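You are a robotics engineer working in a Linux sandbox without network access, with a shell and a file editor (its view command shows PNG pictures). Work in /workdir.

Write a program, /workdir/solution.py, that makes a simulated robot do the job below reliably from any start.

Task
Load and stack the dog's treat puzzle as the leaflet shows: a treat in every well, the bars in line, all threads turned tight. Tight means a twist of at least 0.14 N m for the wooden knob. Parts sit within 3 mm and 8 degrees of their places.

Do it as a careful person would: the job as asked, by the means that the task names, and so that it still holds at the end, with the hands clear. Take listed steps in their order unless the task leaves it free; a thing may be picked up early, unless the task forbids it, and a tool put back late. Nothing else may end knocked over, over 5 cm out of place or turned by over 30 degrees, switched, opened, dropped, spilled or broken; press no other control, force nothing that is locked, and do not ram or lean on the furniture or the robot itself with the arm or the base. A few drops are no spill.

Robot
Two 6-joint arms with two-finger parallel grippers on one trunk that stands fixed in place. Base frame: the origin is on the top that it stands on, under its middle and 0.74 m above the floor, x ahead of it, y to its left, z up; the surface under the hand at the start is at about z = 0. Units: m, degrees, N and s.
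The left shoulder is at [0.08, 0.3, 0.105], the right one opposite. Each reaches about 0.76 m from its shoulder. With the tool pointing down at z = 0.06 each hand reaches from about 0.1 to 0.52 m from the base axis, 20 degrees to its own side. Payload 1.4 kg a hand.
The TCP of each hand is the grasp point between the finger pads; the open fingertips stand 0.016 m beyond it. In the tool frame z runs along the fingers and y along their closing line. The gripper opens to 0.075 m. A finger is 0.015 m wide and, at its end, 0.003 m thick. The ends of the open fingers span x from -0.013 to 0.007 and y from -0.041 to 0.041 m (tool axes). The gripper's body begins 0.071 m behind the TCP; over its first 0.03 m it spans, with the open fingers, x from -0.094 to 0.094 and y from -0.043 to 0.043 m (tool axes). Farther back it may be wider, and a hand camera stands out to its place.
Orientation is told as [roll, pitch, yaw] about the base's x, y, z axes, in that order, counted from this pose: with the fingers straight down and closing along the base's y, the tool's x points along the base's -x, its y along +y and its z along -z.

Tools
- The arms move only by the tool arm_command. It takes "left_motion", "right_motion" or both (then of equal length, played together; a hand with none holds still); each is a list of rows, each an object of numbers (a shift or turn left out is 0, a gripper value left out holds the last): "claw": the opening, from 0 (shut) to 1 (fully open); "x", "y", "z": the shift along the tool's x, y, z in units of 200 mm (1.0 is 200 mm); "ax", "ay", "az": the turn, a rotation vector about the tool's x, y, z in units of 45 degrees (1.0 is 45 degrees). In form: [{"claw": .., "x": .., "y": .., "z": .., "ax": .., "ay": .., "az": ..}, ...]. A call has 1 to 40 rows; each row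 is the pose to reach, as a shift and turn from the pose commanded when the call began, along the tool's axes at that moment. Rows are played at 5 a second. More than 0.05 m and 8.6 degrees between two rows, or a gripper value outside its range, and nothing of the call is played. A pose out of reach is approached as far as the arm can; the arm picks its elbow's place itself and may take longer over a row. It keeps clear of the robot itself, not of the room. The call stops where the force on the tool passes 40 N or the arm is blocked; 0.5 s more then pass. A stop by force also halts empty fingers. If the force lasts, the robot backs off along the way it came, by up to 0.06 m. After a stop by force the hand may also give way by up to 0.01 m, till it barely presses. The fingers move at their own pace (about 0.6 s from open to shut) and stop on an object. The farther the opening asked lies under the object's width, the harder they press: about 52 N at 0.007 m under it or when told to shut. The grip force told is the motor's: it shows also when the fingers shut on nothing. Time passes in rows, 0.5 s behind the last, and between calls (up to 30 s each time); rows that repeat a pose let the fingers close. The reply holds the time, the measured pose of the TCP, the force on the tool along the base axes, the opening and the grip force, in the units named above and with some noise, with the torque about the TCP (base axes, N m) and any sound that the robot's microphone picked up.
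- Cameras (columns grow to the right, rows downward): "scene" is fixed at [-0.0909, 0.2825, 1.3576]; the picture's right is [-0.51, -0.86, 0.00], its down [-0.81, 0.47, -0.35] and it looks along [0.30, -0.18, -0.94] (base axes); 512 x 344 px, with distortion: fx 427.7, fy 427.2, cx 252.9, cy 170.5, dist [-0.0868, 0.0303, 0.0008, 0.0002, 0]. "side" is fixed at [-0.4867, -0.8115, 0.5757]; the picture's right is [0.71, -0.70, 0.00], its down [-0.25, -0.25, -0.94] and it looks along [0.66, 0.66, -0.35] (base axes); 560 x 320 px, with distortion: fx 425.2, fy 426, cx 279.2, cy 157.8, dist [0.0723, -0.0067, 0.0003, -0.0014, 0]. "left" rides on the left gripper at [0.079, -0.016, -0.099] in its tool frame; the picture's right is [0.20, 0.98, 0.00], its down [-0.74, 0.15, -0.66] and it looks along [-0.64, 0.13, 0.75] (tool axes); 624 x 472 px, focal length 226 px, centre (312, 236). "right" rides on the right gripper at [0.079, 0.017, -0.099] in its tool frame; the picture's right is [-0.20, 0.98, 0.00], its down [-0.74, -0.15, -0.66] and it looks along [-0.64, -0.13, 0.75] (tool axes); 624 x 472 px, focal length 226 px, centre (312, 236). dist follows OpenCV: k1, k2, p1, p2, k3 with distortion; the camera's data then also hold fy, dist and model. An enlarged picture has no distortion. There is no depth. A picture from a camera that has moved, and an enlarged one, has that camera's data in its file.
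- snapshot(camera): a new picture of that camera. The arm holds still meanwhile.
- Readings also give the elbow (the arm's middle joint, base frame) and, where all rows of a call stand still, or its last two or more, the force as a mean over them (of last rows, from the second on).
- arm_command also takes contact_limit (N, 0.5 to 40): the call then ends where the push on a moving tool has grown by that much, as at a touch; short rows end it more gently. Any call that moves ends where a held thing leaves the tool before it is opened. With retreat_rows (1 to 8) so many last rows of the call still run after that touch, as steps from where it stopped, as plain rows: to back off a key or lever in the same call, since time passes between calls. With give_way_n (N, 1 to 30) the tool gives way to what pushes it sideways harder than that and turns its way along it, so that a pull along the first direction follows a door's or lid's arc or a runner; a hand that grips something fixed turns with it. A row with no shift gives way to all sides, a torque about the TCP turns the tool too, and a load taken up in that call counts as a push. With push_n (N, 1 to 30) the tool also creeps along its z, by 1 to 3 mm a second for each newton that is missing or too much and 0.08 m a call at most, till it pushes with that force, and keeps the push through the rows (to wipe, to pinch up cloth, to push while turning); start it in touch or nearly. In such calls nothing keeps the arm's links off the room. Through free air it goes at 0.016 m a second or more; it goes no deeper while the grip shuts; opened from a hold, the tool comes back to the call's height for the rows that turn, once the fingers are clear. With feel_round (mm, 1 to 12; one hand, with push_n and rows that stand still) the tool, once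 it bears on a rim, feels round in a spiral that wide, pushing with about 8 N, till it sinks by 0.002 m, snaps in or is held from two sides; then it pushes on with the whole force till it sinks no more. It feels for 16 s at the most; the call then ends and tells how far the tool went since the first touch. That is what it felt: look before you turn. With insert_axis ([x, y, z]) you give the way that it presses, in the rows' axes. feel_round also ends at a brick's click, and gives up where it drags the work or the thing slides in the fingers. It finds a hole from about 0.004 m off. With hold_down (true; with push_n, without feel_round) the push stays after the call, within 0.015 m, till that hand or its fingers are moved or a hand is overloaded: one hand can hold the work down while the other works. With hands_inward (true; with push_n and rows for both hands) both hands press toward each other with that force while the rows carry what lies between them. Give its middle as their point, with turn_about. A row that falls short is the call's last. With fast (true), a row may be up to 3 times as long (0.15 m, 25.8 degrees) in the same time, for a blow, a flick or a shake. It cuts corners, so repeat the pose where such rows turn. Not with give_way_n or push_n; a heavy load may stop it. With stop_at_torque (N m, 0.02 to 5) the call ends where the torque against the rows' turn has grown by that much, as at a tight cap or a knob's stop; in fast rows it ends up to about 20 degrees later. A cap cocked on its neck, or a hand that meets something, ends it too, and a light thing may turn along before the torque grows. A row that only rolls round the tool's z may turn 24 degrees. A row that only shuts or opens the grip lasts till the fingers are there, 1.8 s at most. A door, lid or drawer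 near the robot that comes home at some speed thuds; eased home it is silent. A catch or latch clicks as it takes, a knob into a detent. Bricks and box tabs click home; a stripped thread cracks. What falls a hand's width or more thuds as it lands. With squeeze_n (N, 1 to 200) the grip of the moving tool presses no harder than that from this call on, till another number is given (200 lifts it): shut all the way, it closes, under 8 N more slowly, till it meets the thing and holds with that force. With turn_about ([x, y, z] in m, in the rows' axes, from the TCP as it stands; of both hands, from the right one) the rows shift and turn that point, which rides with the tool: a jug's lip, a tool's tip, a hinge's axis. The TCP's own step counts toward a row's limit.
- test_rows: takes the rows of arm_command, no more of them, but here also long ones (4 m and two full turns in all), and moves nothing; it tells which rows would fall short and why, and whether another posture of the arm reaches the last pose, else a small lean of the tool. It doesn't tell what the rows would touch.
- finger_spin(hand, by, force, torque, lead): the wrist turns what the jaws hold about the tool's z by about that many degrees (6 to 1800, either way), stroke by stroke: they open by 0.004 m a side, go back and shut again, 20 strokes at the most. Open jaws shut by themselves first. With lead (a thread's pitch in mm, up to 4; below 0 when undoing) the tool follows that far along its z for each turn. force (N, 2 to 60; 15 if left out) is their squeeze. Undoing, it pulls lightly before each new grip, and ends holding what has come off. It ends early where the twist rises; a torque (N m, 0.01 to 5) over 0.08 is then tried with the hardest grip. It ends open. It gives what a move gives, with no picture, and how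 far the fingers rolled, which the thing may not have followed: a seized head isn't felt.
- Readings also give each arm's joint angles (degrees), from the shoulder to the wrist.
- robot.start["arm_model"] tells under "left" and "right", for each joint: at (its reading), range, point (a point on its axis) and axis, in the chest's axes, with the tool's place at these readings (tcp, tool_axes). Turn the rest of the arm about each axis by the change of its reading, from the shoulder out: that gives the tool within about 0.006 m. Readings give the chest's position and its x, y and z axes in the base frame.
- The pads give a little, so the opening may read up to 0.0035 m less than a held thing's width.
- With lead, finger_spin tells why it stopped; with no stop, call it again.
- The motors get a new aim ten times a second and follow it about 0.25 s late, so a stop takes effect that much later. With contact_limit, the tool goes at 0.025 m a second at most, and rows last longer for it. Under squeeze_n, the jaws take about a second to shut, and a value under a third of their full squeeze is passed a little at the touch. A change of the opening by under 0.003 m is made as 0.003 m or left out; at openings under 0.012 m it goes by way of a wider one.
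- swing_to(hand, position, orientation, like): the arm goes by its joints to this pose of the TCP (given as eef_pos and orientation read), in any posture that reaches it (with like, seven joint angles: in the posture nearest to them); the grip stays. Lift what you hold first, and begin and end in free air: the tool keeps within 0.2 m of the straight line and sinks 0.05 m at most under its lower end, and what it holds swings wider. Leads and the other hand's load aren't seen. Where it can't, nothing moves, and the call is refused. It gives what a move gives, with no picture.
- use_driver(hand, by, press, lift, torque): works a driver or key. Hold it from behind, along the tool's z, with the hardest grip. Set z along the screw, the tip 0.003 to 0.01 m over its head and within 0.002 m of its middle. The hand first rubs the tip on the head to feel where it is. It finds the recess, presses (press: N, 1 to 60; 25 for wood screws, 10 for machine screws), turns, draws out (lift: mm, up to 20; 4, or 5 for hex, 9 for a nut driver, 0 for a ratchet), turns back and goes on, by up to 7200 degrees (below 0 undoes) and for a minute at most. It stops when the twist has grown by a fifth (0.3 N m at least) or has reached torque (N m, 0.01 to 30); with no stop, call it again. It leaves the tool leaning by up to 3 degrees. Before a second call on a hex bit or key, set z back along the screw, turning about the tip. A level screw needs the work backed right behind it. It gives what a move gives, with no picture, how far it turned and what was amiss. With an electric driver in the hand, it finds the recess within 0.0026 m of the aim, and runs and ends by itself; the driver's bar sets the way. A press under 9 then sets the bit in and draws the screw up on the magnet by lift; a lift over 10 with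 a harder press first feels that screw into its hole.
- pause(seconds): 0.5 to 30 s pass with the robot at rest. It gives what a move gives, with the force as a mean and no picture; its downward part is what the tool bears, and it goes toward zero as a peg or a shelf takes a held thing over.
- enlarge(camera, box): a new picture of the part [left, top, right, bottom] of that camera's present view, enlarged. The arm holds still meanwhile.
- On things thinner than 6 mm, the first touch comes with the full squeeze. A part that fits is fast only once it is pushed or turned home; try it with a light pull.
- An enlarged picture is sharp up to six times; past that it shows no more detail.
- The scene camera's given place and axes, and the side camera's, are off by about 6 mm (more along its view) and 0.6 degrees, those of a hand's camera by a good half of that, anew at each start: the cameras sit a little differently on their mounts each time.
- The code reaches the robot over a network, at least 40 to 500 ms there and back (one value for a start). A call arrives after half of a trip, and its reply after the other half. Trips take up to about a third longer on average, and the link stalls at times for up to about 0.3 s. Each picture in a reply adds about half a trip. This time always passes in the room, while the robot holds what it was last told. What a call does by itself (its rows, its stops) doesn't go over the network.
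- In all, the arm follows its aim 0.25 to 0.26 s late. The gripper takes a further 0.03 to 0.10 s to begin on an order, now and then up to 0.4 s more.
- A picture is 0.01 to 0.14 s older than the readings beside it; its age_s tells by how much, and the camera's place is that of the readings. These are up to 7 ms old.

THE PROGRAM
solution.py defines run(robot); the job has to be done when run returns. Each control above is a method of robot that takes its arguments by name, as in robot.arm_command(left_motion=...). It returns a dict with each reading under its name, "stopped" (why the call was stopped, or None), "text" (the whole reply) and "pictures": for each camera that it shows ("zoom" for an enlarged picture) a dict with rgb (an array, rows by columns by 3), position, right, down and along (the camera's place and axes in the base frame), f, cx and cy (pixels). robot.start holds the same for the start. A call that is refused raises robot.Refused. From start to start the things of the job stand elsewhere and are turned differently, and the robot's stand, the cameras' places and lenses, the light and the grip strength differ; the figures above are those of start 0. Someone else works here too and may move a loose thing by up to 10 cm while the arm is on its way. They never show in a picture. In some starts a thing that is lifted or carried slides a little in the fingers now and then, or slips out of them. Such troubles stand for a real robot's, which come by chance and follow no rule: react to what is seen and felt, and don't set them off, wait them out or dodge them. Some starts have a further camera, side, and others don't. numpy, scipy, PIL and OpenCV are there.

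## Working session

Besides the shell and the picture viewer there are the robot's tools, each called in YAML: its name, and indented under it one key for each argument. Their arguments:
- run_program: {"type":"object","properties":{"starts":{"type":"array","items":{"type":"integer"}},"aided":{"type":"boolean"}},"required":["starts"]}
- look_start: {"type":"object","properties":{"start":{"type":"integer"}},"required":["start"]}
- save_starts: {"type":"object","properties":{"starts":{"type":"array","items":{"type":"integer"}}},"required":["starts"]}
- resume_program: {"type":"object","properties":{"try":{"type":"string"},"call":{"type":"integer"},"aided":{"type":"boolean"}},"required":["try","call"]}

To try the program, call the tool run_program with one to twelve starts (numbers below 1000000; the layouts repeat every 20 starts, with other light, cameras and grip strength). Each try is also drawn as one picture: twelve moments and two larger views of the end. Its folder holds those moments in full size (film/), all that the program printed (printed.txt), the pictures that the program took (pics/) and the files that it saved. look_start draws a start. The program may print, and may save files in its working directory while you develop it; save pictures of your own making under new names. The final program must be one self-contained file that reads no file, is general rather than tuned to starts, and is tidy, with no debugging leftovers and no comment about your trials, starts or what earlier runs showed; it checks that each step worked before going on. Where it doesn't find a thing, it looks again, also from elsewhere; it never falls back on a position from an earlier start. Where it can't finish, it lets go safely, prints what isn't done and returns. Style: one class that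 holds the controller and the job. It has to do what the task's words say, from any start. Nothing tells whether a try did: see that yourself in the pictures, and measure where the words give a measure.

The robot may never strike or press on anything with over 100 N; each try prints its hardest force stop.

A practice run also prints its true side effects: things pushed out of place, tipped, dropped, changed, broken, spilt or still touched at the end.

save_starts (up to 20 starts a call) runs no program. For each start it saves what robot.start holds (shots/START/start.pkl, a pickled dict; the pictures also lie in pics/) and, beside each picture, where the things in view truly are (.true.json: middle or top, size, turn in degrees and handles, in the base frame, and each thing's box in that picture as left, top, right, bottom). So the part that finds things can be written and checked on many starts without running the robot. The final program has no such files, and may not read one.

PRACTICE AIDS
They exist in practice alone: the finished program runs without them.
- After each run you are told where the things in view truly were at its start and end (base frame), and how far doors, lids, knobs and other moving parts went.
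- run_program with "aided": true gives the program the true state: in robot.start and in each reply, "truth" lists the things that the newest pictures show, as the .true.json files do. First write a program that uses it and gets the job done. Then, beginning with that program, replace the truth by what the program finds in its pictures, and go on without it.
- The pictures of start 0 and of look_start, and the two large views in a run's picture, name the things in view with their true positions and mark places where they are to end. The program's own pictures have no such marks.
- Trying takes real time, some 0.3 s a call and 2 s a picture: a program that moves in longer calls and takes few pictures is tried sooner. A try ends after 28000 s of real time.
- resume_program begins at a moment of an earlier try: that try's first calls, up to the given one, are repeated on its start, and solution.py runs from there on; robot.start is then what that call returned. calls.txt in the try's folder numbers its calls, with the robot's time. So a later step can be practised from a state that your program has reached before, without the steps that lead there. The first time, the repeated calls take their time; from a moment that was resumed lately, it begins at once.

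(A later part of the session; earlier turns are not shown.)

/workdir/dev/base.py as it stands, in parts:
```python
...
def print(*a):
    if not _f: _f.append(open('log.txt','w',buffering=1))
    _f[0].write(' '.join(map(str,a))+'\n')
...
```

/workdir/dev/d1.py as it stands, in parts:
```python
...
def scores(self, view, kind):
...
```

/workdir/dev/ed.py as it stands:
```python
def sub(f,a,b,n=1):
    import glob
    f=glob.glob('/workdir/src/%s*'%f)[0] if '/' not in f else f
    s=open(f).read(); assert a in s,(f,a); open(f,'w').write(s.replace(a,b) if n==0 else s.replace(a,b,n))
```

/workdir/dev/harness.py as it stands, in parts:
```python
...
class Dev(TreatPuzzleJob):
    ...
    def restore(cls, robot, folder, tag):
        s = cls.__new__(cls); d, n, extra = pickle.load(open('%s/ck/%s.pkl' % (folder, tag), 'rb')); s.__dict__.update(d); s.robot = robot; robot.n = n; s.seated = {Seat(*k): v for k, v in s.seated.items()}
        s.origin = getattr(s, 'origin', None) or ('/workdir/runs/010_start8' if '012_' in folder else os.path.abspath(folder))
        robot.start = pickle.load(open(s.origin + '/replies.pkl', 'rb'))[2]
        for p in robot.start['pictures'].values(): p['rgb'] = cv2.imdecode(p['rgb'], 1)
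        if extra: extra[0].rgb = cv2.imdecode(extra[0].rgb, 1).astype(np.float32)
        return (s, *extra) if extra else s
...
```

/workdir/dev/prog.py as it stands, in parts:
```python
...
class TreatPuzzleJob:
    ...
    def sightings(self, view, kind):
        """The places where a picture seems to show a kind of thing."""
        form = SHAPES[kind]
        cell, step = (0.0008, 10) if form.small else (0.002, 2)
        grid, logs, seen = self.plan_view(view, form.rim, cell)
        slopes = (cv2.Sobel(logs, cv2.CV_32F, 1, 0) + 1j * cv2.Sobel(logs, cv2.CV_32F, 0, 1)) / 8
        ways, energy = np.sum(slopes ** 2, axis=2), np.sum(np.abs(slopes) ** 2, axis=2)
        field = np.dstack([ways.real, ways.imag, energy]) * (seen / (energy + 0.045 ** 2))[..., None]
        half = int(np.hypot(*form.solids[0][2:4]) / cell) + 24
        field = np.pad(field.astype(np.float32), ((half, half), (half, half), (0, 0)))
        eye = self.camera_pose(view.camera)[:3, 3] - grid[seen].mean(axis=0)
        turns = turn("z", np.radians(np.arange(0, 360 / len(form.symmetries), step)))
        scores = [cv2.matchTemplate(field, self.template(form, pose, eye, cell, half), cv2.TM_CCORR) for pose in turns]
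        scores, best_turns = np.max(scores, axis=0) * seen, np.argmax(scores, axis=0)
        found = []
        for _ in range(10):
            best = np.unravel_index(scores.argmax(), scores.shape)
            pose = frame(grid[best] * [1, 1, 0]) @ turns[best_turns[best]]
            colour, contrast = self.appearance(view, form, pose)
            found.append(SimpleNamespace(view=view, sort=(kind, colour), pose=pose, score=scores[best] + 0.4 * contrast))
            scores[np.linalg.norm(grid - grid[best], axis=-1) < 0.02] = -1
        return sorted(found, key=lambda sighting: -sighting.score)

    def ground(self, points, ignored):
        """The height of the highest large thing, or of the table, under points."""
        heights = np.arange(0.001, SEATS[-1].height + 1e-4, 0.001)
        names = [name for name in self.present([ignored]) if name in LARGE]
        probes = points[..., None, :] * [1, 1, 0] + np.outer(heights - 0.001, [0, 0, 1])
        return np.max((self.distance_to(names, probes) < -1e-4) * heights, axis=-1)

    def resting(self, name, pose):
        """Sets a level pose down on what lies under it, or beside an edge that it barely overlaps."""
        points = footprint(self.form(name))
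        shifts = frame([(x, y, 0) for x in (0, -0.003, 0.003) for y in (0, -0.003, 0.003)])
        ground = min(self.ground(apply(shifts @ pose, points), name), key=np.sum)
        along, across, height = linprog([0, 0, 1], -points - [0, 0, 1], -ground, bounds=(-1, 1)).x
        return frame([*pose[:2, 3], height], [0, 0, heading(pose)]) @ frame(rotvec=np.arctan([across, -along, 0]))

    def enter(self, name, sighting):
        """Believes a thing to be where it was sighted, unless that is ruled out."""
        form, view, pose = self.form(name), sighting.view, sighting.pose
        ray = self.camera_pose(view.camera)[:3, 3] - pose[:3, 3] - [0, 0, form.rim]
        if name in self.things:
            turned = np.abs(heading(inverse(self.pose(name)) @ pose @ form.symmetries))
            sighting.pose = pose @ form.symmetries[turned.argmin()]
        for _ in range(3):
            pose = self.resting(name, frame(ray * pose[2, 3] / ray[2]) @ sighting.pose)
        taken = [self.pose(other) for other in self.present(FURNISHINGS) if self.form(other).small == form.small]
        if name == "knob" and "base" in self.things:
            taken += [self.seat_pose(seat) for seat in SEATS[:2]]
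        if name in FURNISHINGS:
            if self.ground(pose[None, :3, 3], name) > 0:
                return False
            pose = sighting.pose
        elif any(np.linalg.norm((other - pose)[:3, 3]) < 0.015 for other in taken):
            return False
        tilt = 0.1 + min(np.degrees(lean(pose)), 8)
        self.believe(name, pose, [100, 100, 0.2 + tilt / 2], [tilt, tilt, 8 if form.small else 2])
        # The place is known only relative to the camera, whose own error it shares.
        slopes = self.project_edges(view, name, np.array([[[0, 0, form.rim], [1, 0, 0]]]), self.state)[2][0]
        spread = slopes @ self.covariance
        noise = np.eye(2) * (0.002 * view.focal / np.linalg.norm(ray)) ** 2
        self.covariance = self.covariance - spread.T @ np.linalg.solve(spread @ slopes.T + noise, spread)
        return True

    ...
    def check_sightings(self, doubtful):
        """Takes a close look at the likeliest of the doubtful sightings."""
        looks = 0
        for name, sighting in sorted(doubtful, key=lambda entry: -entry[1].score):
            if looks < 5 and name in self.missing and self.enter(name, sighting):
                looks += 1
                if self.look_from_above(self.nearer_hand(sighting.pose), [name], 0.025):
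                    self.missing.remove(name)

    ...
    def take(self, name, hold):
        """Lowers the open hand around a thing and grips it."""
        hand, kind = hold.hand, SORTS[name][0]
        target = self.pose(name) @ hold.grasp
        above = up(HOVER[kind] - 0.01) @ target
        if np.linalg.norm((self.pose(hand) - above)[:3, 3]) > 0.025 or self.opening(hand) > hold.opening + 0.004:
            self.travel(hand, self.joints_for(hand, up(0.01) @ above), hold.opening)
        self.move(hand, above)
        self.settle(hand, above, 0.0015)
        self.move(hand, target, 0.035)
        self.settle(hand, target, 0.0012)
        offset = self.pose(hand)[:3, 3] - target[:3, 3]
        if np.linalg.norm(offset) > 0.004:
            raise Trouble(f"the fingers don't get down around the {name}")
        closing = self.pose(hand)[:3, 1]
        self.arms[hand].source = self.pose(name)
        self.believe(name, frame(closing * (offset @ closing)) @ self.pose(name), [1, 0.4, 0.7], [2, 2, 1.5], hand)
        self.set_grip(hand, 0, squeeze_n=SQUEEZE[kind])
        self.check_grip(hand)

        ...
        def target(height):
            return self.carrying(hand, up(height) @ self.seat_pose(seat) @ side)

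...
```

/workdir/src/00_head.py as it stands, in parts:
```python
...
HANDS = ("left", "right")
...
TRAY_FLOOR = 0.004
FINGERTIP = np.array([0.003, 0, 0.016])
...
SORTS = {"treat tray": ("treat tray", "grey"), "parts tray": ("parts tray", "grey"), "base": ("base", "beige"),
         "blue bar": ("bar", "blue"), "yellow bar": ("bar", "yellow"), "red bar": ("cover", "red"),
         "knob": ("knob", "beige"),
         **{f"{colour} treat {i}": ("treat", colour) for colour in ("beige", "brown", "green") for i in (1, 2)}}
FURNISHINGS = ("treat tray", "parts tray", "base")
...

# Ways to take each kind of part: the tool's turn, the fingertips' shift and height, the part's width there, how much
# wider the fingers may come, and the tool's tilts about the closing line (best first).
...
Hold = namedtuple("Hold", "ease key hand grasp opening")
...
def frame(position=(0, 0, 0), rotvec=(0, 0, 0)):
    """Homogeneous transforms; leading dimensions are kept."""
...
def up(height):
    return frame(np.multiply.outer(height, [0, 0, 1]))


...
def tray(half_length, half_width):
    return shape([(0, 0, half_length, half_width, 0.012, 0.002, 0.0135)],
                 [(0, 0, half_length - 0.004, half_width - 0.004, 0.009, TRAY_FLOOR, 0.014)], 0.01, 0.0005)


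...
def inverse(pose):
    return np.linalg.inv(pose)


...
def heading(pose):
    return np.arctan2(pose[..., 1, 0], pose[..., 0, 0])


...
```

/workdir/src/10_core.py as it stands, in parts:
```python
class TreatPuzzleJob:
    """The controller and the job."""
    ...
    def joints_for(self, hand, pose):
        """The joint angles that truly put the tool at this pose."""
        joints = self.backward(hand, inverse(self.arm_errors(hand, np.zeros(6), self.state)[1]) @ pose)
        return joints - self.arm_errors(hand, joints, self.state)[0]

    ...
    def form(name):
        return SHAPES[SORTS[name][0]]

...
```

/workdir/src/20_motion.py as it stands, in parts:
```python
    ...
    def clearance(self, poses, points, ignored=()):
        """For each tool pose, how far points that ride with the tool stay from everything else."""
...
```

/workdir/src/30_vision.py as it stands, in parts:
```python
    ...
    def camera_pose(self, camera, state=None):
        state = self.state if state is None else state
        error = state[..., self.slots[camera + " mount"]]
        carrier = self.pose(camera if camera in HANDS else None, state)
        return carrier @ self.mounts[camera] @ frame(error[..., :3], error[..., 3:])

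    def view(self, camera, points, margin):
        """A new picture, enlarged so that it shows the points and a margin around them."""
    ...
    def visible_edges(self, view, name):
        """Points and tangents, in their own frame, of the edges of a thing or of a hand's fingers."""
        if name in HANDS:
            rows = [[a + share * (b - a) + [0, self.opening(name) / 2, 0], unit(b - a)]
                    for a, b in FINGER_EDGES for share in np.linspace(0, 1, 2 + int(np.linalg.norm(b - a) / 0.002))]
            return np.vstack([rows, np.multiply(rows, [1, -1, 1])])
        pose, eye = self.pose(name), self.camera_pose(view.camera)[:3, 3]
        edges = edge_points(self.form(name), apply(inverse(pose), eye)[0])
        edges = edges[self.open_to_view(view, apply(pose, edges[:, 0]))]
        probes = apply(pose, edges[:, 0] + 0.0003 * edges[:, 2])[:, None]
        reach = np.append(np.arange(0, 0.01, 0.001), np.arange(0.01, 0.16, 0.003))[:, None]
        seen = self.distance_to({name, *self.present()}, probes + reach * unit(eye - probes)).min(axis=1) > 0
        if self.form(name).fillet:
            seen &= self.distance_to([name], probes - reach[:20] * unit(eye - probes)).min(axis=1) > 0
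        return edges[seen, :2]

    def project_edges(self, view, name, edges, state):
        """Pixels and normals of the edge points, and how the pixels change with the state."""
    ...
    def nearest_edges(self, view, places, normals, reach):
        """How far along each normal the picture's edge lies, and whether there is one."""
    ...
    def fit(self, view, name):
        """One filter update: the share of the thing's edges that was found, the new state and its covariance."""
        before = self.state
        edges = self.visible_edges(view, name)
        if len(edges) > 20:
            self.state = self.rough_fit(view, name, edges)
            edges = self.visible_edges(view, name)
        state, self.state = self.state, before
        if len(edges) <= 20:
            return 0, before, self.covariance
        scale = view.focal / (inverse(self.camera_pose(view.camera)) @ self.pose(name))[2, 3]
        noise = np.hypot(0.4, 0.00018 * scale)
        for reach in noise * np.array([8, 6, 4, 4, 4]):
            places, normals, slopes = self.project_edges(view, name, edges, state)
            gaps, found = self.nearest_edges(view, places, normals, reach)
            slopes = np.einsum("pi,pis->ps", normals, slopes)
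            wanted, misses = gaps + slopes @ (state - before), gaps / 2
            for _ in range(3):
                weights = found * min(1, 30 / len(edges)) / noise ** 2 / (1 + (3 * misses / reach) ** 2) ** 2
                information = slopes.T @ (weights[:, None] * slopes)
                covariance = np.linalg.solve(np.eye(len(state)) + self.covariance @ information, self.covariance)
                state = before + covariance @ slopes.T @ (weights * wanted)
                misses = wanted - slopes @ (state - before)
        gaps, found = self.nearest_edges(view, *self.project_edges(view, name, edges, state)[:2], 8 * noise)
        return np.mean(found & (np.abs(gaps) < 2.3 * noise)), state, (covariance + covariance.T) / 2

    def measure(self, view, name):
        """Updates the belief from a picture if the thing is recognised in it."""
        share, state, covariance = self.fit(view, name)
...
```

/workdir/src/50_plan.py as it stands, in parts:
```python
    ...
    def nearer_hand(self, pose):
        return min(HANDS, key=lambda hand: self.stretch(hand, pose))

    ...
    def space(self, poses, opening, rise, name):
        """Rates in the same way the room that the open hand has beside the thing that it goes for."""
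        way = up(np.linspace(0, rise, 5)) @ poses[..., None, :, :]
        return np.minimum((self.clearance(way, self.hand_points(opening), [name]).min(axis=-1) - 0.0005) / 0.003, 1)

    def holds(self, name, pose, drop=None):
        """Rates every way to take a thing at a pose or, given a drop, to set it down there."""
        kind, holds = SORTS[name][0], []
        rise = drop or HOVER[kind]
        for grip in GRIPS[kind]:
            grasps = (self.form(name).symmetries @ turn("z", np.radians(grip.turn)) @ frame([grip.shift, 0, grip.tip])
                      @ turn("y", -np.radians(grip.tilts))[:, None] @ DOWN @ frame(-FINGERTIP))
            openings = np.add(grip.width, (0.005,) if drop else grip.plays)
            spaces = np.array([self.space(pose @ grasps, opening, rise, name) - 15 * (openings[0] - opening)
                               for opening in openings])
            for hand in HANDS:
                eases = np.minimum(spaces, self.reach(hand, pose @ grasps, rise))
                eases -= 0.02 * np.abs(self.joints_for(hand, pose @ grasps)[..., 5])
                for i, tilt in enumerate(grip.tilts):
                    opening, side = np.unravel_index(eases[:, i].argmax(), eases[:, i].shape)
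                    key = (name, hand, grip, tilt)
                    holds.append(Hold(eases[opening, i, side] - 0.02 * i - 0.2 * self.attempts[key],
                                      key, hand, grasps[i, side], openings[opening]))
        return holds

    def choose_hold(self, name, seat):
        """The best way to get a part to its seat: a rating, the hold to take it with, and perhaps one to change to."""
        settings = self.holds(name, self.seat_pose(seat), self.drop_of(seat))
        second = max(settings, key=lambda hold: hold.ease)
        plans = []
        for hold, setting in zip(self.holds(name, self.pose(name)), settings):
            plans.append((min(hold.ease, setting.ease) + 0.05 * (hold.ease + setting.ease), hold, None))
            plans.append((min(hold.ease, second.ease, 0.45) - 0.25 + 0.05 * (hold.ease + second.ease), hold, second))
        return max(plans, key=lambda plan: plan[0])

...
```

```bash
cd /workdir && export OMP_NUM_THREADS=1 OPENBLAS_NUM_THREADS=1; python3 - <<'E'
import sys; sys.path.insert(0,'dev')
from ed import sub
sub('00','half_length - 0.004, half_width - 0.004, 0.009, TRAY_FLOOR, 0.014)], 0.01, 0.0005)','half_length - 0.0025, half_width - 0.0025, 0.006, TRAY_FLOOR, 0.014)], 0.006, 0.0005)')
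sub('30','np.arange(0.01, 0.16, 0.003)','np.arange(0.01, 0.28, 0.003)')
sub('30','''        for reach in noise * np''','''        # A tray's flared wall has no sharp edge.
        trust = min(1, (3 if "tray" in name else 30) / len(edges)) / noise ** 2
        for reach in noise * np''')
sub('30','found * min(1, 30 / len(edges)) / noise ** 2 /','found * trust /')
sub('30','''        gaps, found = self.nearest_edges(view, *self.project_edges(view, name, edges, state)[:2], 8 * noise)
        return np.mean(found & (np.abs(gaps) < 2.3 * noise)), state,''','''        gaps, found = self.nearest_edges(view, *self.project_edges(view, name, edges, state)[:2], 8 * noise)
        found &= np.abs(gaps) < (6 if "tray" in name else 2.3) * noise
        # A bar's long sides still match when it has slid along itself, so the edges across it count half.
        ways = edges[:, 1, :2] ** 2 + 0.01
        return np.mean(found @ ways / ways.sum(axis=0)), state,''')
sub('40','''            found.append(SimpleNamespace(view=view, sort=(kind, colour), pose=pose, score=scores[best] + 0.4 * contrast))''','''            found.append(SimpleNamespace(view=view, sort=(kind, colour), score=scores[best] + 0.4 * contrast,
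                                         pose=inverse(self.camera_pose(view.camera)) @ pose @ up(form.rim)))''')
sub('40','''        form, view, pose = self.form(name), sighting.view, sighting.pose
        ray = self.camera_pose(view.camera)[:3, 3] - pose[:3, 3] - [0, 0, form.rim]
        if name in self.things:
            turned = np.abs(heading(inverse(self.pose(name)) @ pose @ form.symmetries))
            sighting.pose = pose @ form.symmetries[turned.argmin()]
        for _ in range(3):
            pose = self.resting(name, frame(ray * pose[2, 3] / ray[2]) @ sighting.pose)
''','''        form, view = self.form(name), sighting.view
        seen = self.camera_pose(view.camera) @ sighting.pose
        ray = self.camera_pose(view.camera)[:3, 3] - seen[:3, 3]
        level = frame((seen[:3, 3] + ray * (form.rim - seen[2, 3]) / ray[2]) * [1, 1, 0], [0, 0, heading(seen)])
        if name in self.things:
            level = min(level @ form.symmetries, key=lambda pose: abs(heading(inverse(self.pose(name)) @ pose)))
        pose = level
        for _ in range(0 if name in FURNISHINGS else 3):
            pose = self.resting(name, frame(ray * pose[2, 3] / ray[2]) @ level)
''')
sub('40','''        if name in FURNISHINGS:
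            if self.ground(pose[None, :3, 3], name) > 0:
                return False
            pose = sighting.pose
        elif any(np.linalg.norm((other - pose)[:3, 3]) < 0.015 for other in taken):
''','''        if (any(np.linalg.norm((other - pose)[:3, 3]) < 0.015 for other in taken)
                or name in FURNISHINGS and self.ground(pose[None, :3, 3], name) > 0):
''')
sub('40','self.nearer_hand(sighting.pose)','self.nearer_hand(self.pose(name))')
s=open('src/00_head.py').read(); a=s.index('# Ways to take each'); b=s.index('HOVER =')
open('src/00_head.py','w').write(s[:a]+'''# Ways to take each kind of part: the tool's turn, the fingertips' shift and height, the part's width there, the room
# to leave between it and the two fingers, and the tool's tilts about the closing line (best first).
Grip = namedtuple("Grip", "turn shift tip width plays tilts")
TREAT_PLAYS = ((0.0075, 0.0075), (0.004, 0.004), (0.0018, 0.007), (0.007, 0.0018))
GRIPS = {"treat": [Grip(0, 0, 0.005, 0.017, TREAT_PLAYS, (20, 15, 25, 10, 30, 35, 0, -12)),
                   Grip(90, 0, 0.0045, 0.035, TREAT_PLAYS, (20, 10, 30, 0, -12)),
                   Grip(90, 0.003, 0.0045, 0.035, TREAT_PLAYS, (20, 10, 30, 0)),
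                   Grip(0, 0, 0.007, 0.0125, TREAT_PLAYS[2:], (20, 10))],
         "bar": [Grip(0, 0, 0.005, 0.056, ((0.008, 0.008),), (10, 0, 20, 30, -12))],
         "cover": [Grip(0, 0, 0.004, 0.056, ((0.008, 0.008),), (10, 0, 20, 30, -12))],
         "knob": [Grip(0, -0.003, 0.007, 0.035, ((0.01, 0.01), (0.005, 0.005)), (0, 10, 20, 30))]}
'''+s[b:])
s=open('src/50_plan.py').read(); a=s.index('            openings = np.add('); b=s.index('        return holds')
open('src/50_plan.py','w').write(s[:a]+'''            # Nothing else may get between the fingers.
            between = FINGERTIP - [0, 0, 0.002] + np.outer(np.linspace(-1, 1, 25), [0, grip.width / 2 + 0.0005, 0])
            plays = [(0.0025, 0.0025)] if drop else grip.plays
            grasps = np.array([grasps @ frame([0, (one - other) / 2, 0]) for one, other in plays])
            spaces = []
            for play, tools in zip(plays, pose @ grasps):
                blocked = self.clearance(tools, between * [1, 1 + sum(play) / grip.width, 1], [name]) < -0.001
                spaces.append(np.minimum(self.space(tools, grip.width + sum(play), rise, name) - blocked,
                                         1 if drop else np.interp(min(play), (0.0005, 0.004, 0.0075), (0, 0.9, 1))))
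            for hand in HANDS:
                eases = np.minimum(spaces, self.reach(hand, pose @ grasps[0], rise)) + 0.05 * (np.array(spaces) - 1)
                eases -= 0.02 * np.abs(self.joints_for(hand, pose @ grasps[0])[..., 5])
                for i, tilt in enumerate(grip.tilts):
                    play, side = np.unravel_index(eases[:, i].argmax(), eases[:, i].shape)
                    key = (name, hand, grip, tilt)
                    holds.append(Hold(eases[play, i, side] - 0.02 * i - 0.2 * self.attempts[key],
                                      key, hand, grasps[play, i, side], grip.width + sum(plays[play])))
'''+s[b:])
sub('50','for grip in GRIPS[kind]:','for grip in GRIPS[kind][:1 if drop else None]:')
sub('50','''        for hold, setting in zip(self.holds(name, self.pose(name)), settings):
            plans.append((min(hold.ease, setting.ease) + 0.05 * (hold.ease + setting.ease), hold, None))
''','''        takings = self.holds(name, self.pose(name))
        for hold, setting in zip(takings, settings):
            plans.append((min(hold.ease, setting.ease) + 0.05 * (hold.ease + setting.ease), hold, None))
        for hold in takings:
''')
sub('60','''        offset = self.pose(hand)[:3, 3] - target[:3, 3]
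        if np.linalg.norm(offset) > 0.004:''','''        if np.linalg.norm((self.pose(hand) - target)[:3, 3]) > 0.004:''')
sub('60',"        closing = self.pose(hand)[:3, 1]\n","        closing, offset = self.pose(hand)[:3, 1], (self.pose(hand) - self.pose(name))[:3, 3]\n")
E
./build.sh dev; cat > dev/q1.py <<'E'
from d1 import *
from collections import defaultdict
np.set_printoptions(precision=2)
Q=defaultdict(list)
for folder in sys.argv[1:]:
    for f in sorted(glob.glob(folder+'/ck/f*.pkl')):
        j,v,n=Dev.restore(SimpleNamespace(),folder,os.path.basename(f)[:-4])
        q=TreatPuzzleJob.fit(j,v,n)[0]
        if q: Q[(SORTS[n][0] if n in SORTS else 'hand'),v.camera=='scene'].append((round(float(q),2),folder[14:]+':'+os.path.basename(f)[1:4]))
for k in sorted(Q): print(k,len(Q[k]),'med',np.median([q for q,_ in Q[k]]),' '.join('%.2f@%s'%x for x in sorted(Q[k])[:8] if x[0]<.76))
E
(python3 dev/q1.py runs/019_start0 runs/019_start13 runs/019_start14 & (python3 dev/p1.py 0; python3 dev/p1.py 1) | sort -n | grep -E " (-0|0)\.[012][lr]|!|^14"; wait)
```

```text
 0 0.3r20(1.0>0.9l) 0.8r20 -0.0l10 0.3r20(1.0>0.9l) 0.8r20 -0.0l10 0.5l20 0.3r10E(1.0>0.9l) -0.0l10 0.3r30 knob l 3 4s
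 1 0.9r15 0.9r15 -0.0l10 0.9r15 0.9r15 -0.0l10 0.9r15 0.7r15 -0.0l10 1.1r0 knob r 0 3s
 2 0.9r15 0.9r15 -0.0l10 0.9r15 0.9r15 -0.0l10 0.9r15 0.9r15 -0.0l10 1.1r10 knob l 0 2s
 3 0.9r15 0.8r20 -0.0l10 0.9r15 0.3r20 -0.0l10 0.9r15 0.3r10E(1.0>0.9l) -0.0l10 1.1r10 knob l 0 3s
 4 0.9r15 0.4r25 -0.0l10 0.9r15 0.3r20(1.0>0.9l) -0.0l10 0.8r20 0.3r10E(1.0>0.9l) -0.0l10 0.8r20 knob l 0 3s
 5 0.7r20 0.3r20 -0.0l10 0.5r25 0.3r0E(0.8>0.9l) -0.0l10 0.7l20 0.3r0E(0.8>0.9l) -0.0l10 0.8r20 knob l 0 3s
 6 0.9r15 0.3r10E(0.9>0.9l) -0.0l10 0.9r15 0.9r15 -0.0l10 0.9r15 0.3r10E(0.9>0.9l) -0.0l10 1.1r10 knob l 0 3s
 7 0.4r25 0.9r15 -0.0l10 0.7l20 0.9r15 -0.0l10 0.7l20 0.9r15 -0.0l10 0.9r20 knob l 0 2s
 8 0.9r15 0.3r20 -0.0l10 0.9r15 0.3r10E(1.0>0.9l) -0.0l10 0.9r15 0.3r-12(0.6>0.9l) -0.1l10 1.1r10 knob l 0 3s
 9 0.9r15 0.7l20 -0.0l10 0.9r15 0.7l20 -0.0l10 0.9r15 0.3r10E(0.9>0.9l) -0.0l10 0.9r20 knob l 0 3s
10 0.9r15 0.3r0E(0.9>0.9l) -0.0l10 0.9r15 0.3r20(1.0>0.9l) -0.0l10 0.9r15 0.3r20(1.0>0.9l) -0.0l10 0.7r20 knob l 0 4s
11 0.5r25 0.8r15 -0.0l10 0.3r20(1.0>0.9l) 0.8r15 -0.0l10 0.3l25 0.3r-12(0.8>0.9l) -0.0l10 0.8r20 knob l 0 4s
12 0.9r15 0.9r15 -0.0l10 0.9r15 0.9r15 -0.0l10 0.9r15 0.9r15 -0.0l10 1.1r10 knob r 0 2s
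13 0.9r15 0.5r20 -0.1l20 0.9r15 0.5r20 -0.1l20 0.9r15 0.5r25 -0.1l20 0.9r20 knob r 9 2s
14 0.9r15 0.1r10(0.3>0.9r) -0.0l10 0.9r15 0.9r15 -0.0l10 0.9r15 0.9r15 -0.0l10 1.1r10 knob r 1 3s
15 0.4l20 0.9r15 -0.0l10 0.7l20 0.9r15 -0.0l10 0.5l20 0.3r20 -0.0l10 0.8r20 knob l 0 2s
16 0.8r20 0.9r15 -0.0l10 0.8r20 0.9r15 -0.0l10 0.8r20 0.9r15 -0.1l10 1.1r10 knob l 0 3s
17 0.9r15 0.9r15 -0.0l10 0.9r15 0.9r15 -0.0l10 0.9r15 0.3r10 -0.0l10 1.1r0 knob r 0 2s
18 0.9r15 0.8r20 -0.0l10 0.9r15 0.8r20 -0.0l10 0.9r15 0.8r20 -0.0l10 1.0r20 knob l 0 2s
19 0.9r15 0.9r15 -0.0l10 0.9r15 0.9r15 -0.0l10 0.9r15 0.3l25 -0.0l10 1.1r10 knob r 0 2s
('bar', False) 58 med 0.95 0.66@14:171 0.72@14:079
('bar', True) 15 med 0.95 0.43@14:008 0.44@14:007 0.71@14:053 0.73@14:052
('base', False) 61 med 0.75 0.52@13:232 0.54@14:304 0.57@14:274 0.60@0:287 0.60@14:254 0.62@0:205 0.63@13:213 0.63@14:180
('base', True) 15 med 0.75 0.43@14:006 0.71@14:189 0.71@14:290 0.73@0:006 0.73@14:109 0.73@14:121 0.73@14:200 0.75@0:302
('cover', False) 25 med 0.83 0.46@0:024 0.49@14:016 0.57@0:286 0.59@0:278 0.72@14:274 0.75@0:313
('cover', True) 13 med 0.65 0.40@14:054 0.41@14:009 0.47@0:060 0.49@0:009 0.62@14:057 0.63@14:111 0.65@14:123 0.67@14:201
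('hand', False) 6 med 0.995 
('knob', False) 23 med 0.75 0.11@14:259 0.14@14:257 0.58@14:293 0.62@0:349 0.63@14:267 0.70@0:346 0.73@0:334 0.73@13:247
('knob', True) 4 med 0.865 
('parts tray', False) 12 med 0.905 0.12@0:119 0.39@0:278 0.43@14:079
('parts tray', True) 15 med 0.99 0.71@0:005
('treat', False) 74 med 0.86 0.03@13:130 0.04@14:115 0.04@14:117 0.09@14:196 0.16@0:034 0.17@14:185 0.17@14:194 0.20@0:032
('treat', True) 24 med 0.875 0.69@0:010 0.75@0:010
('treat tray', False) 24 med 1.0 
('treat tray', True) 16 med 0.99 0.37@14:049
```

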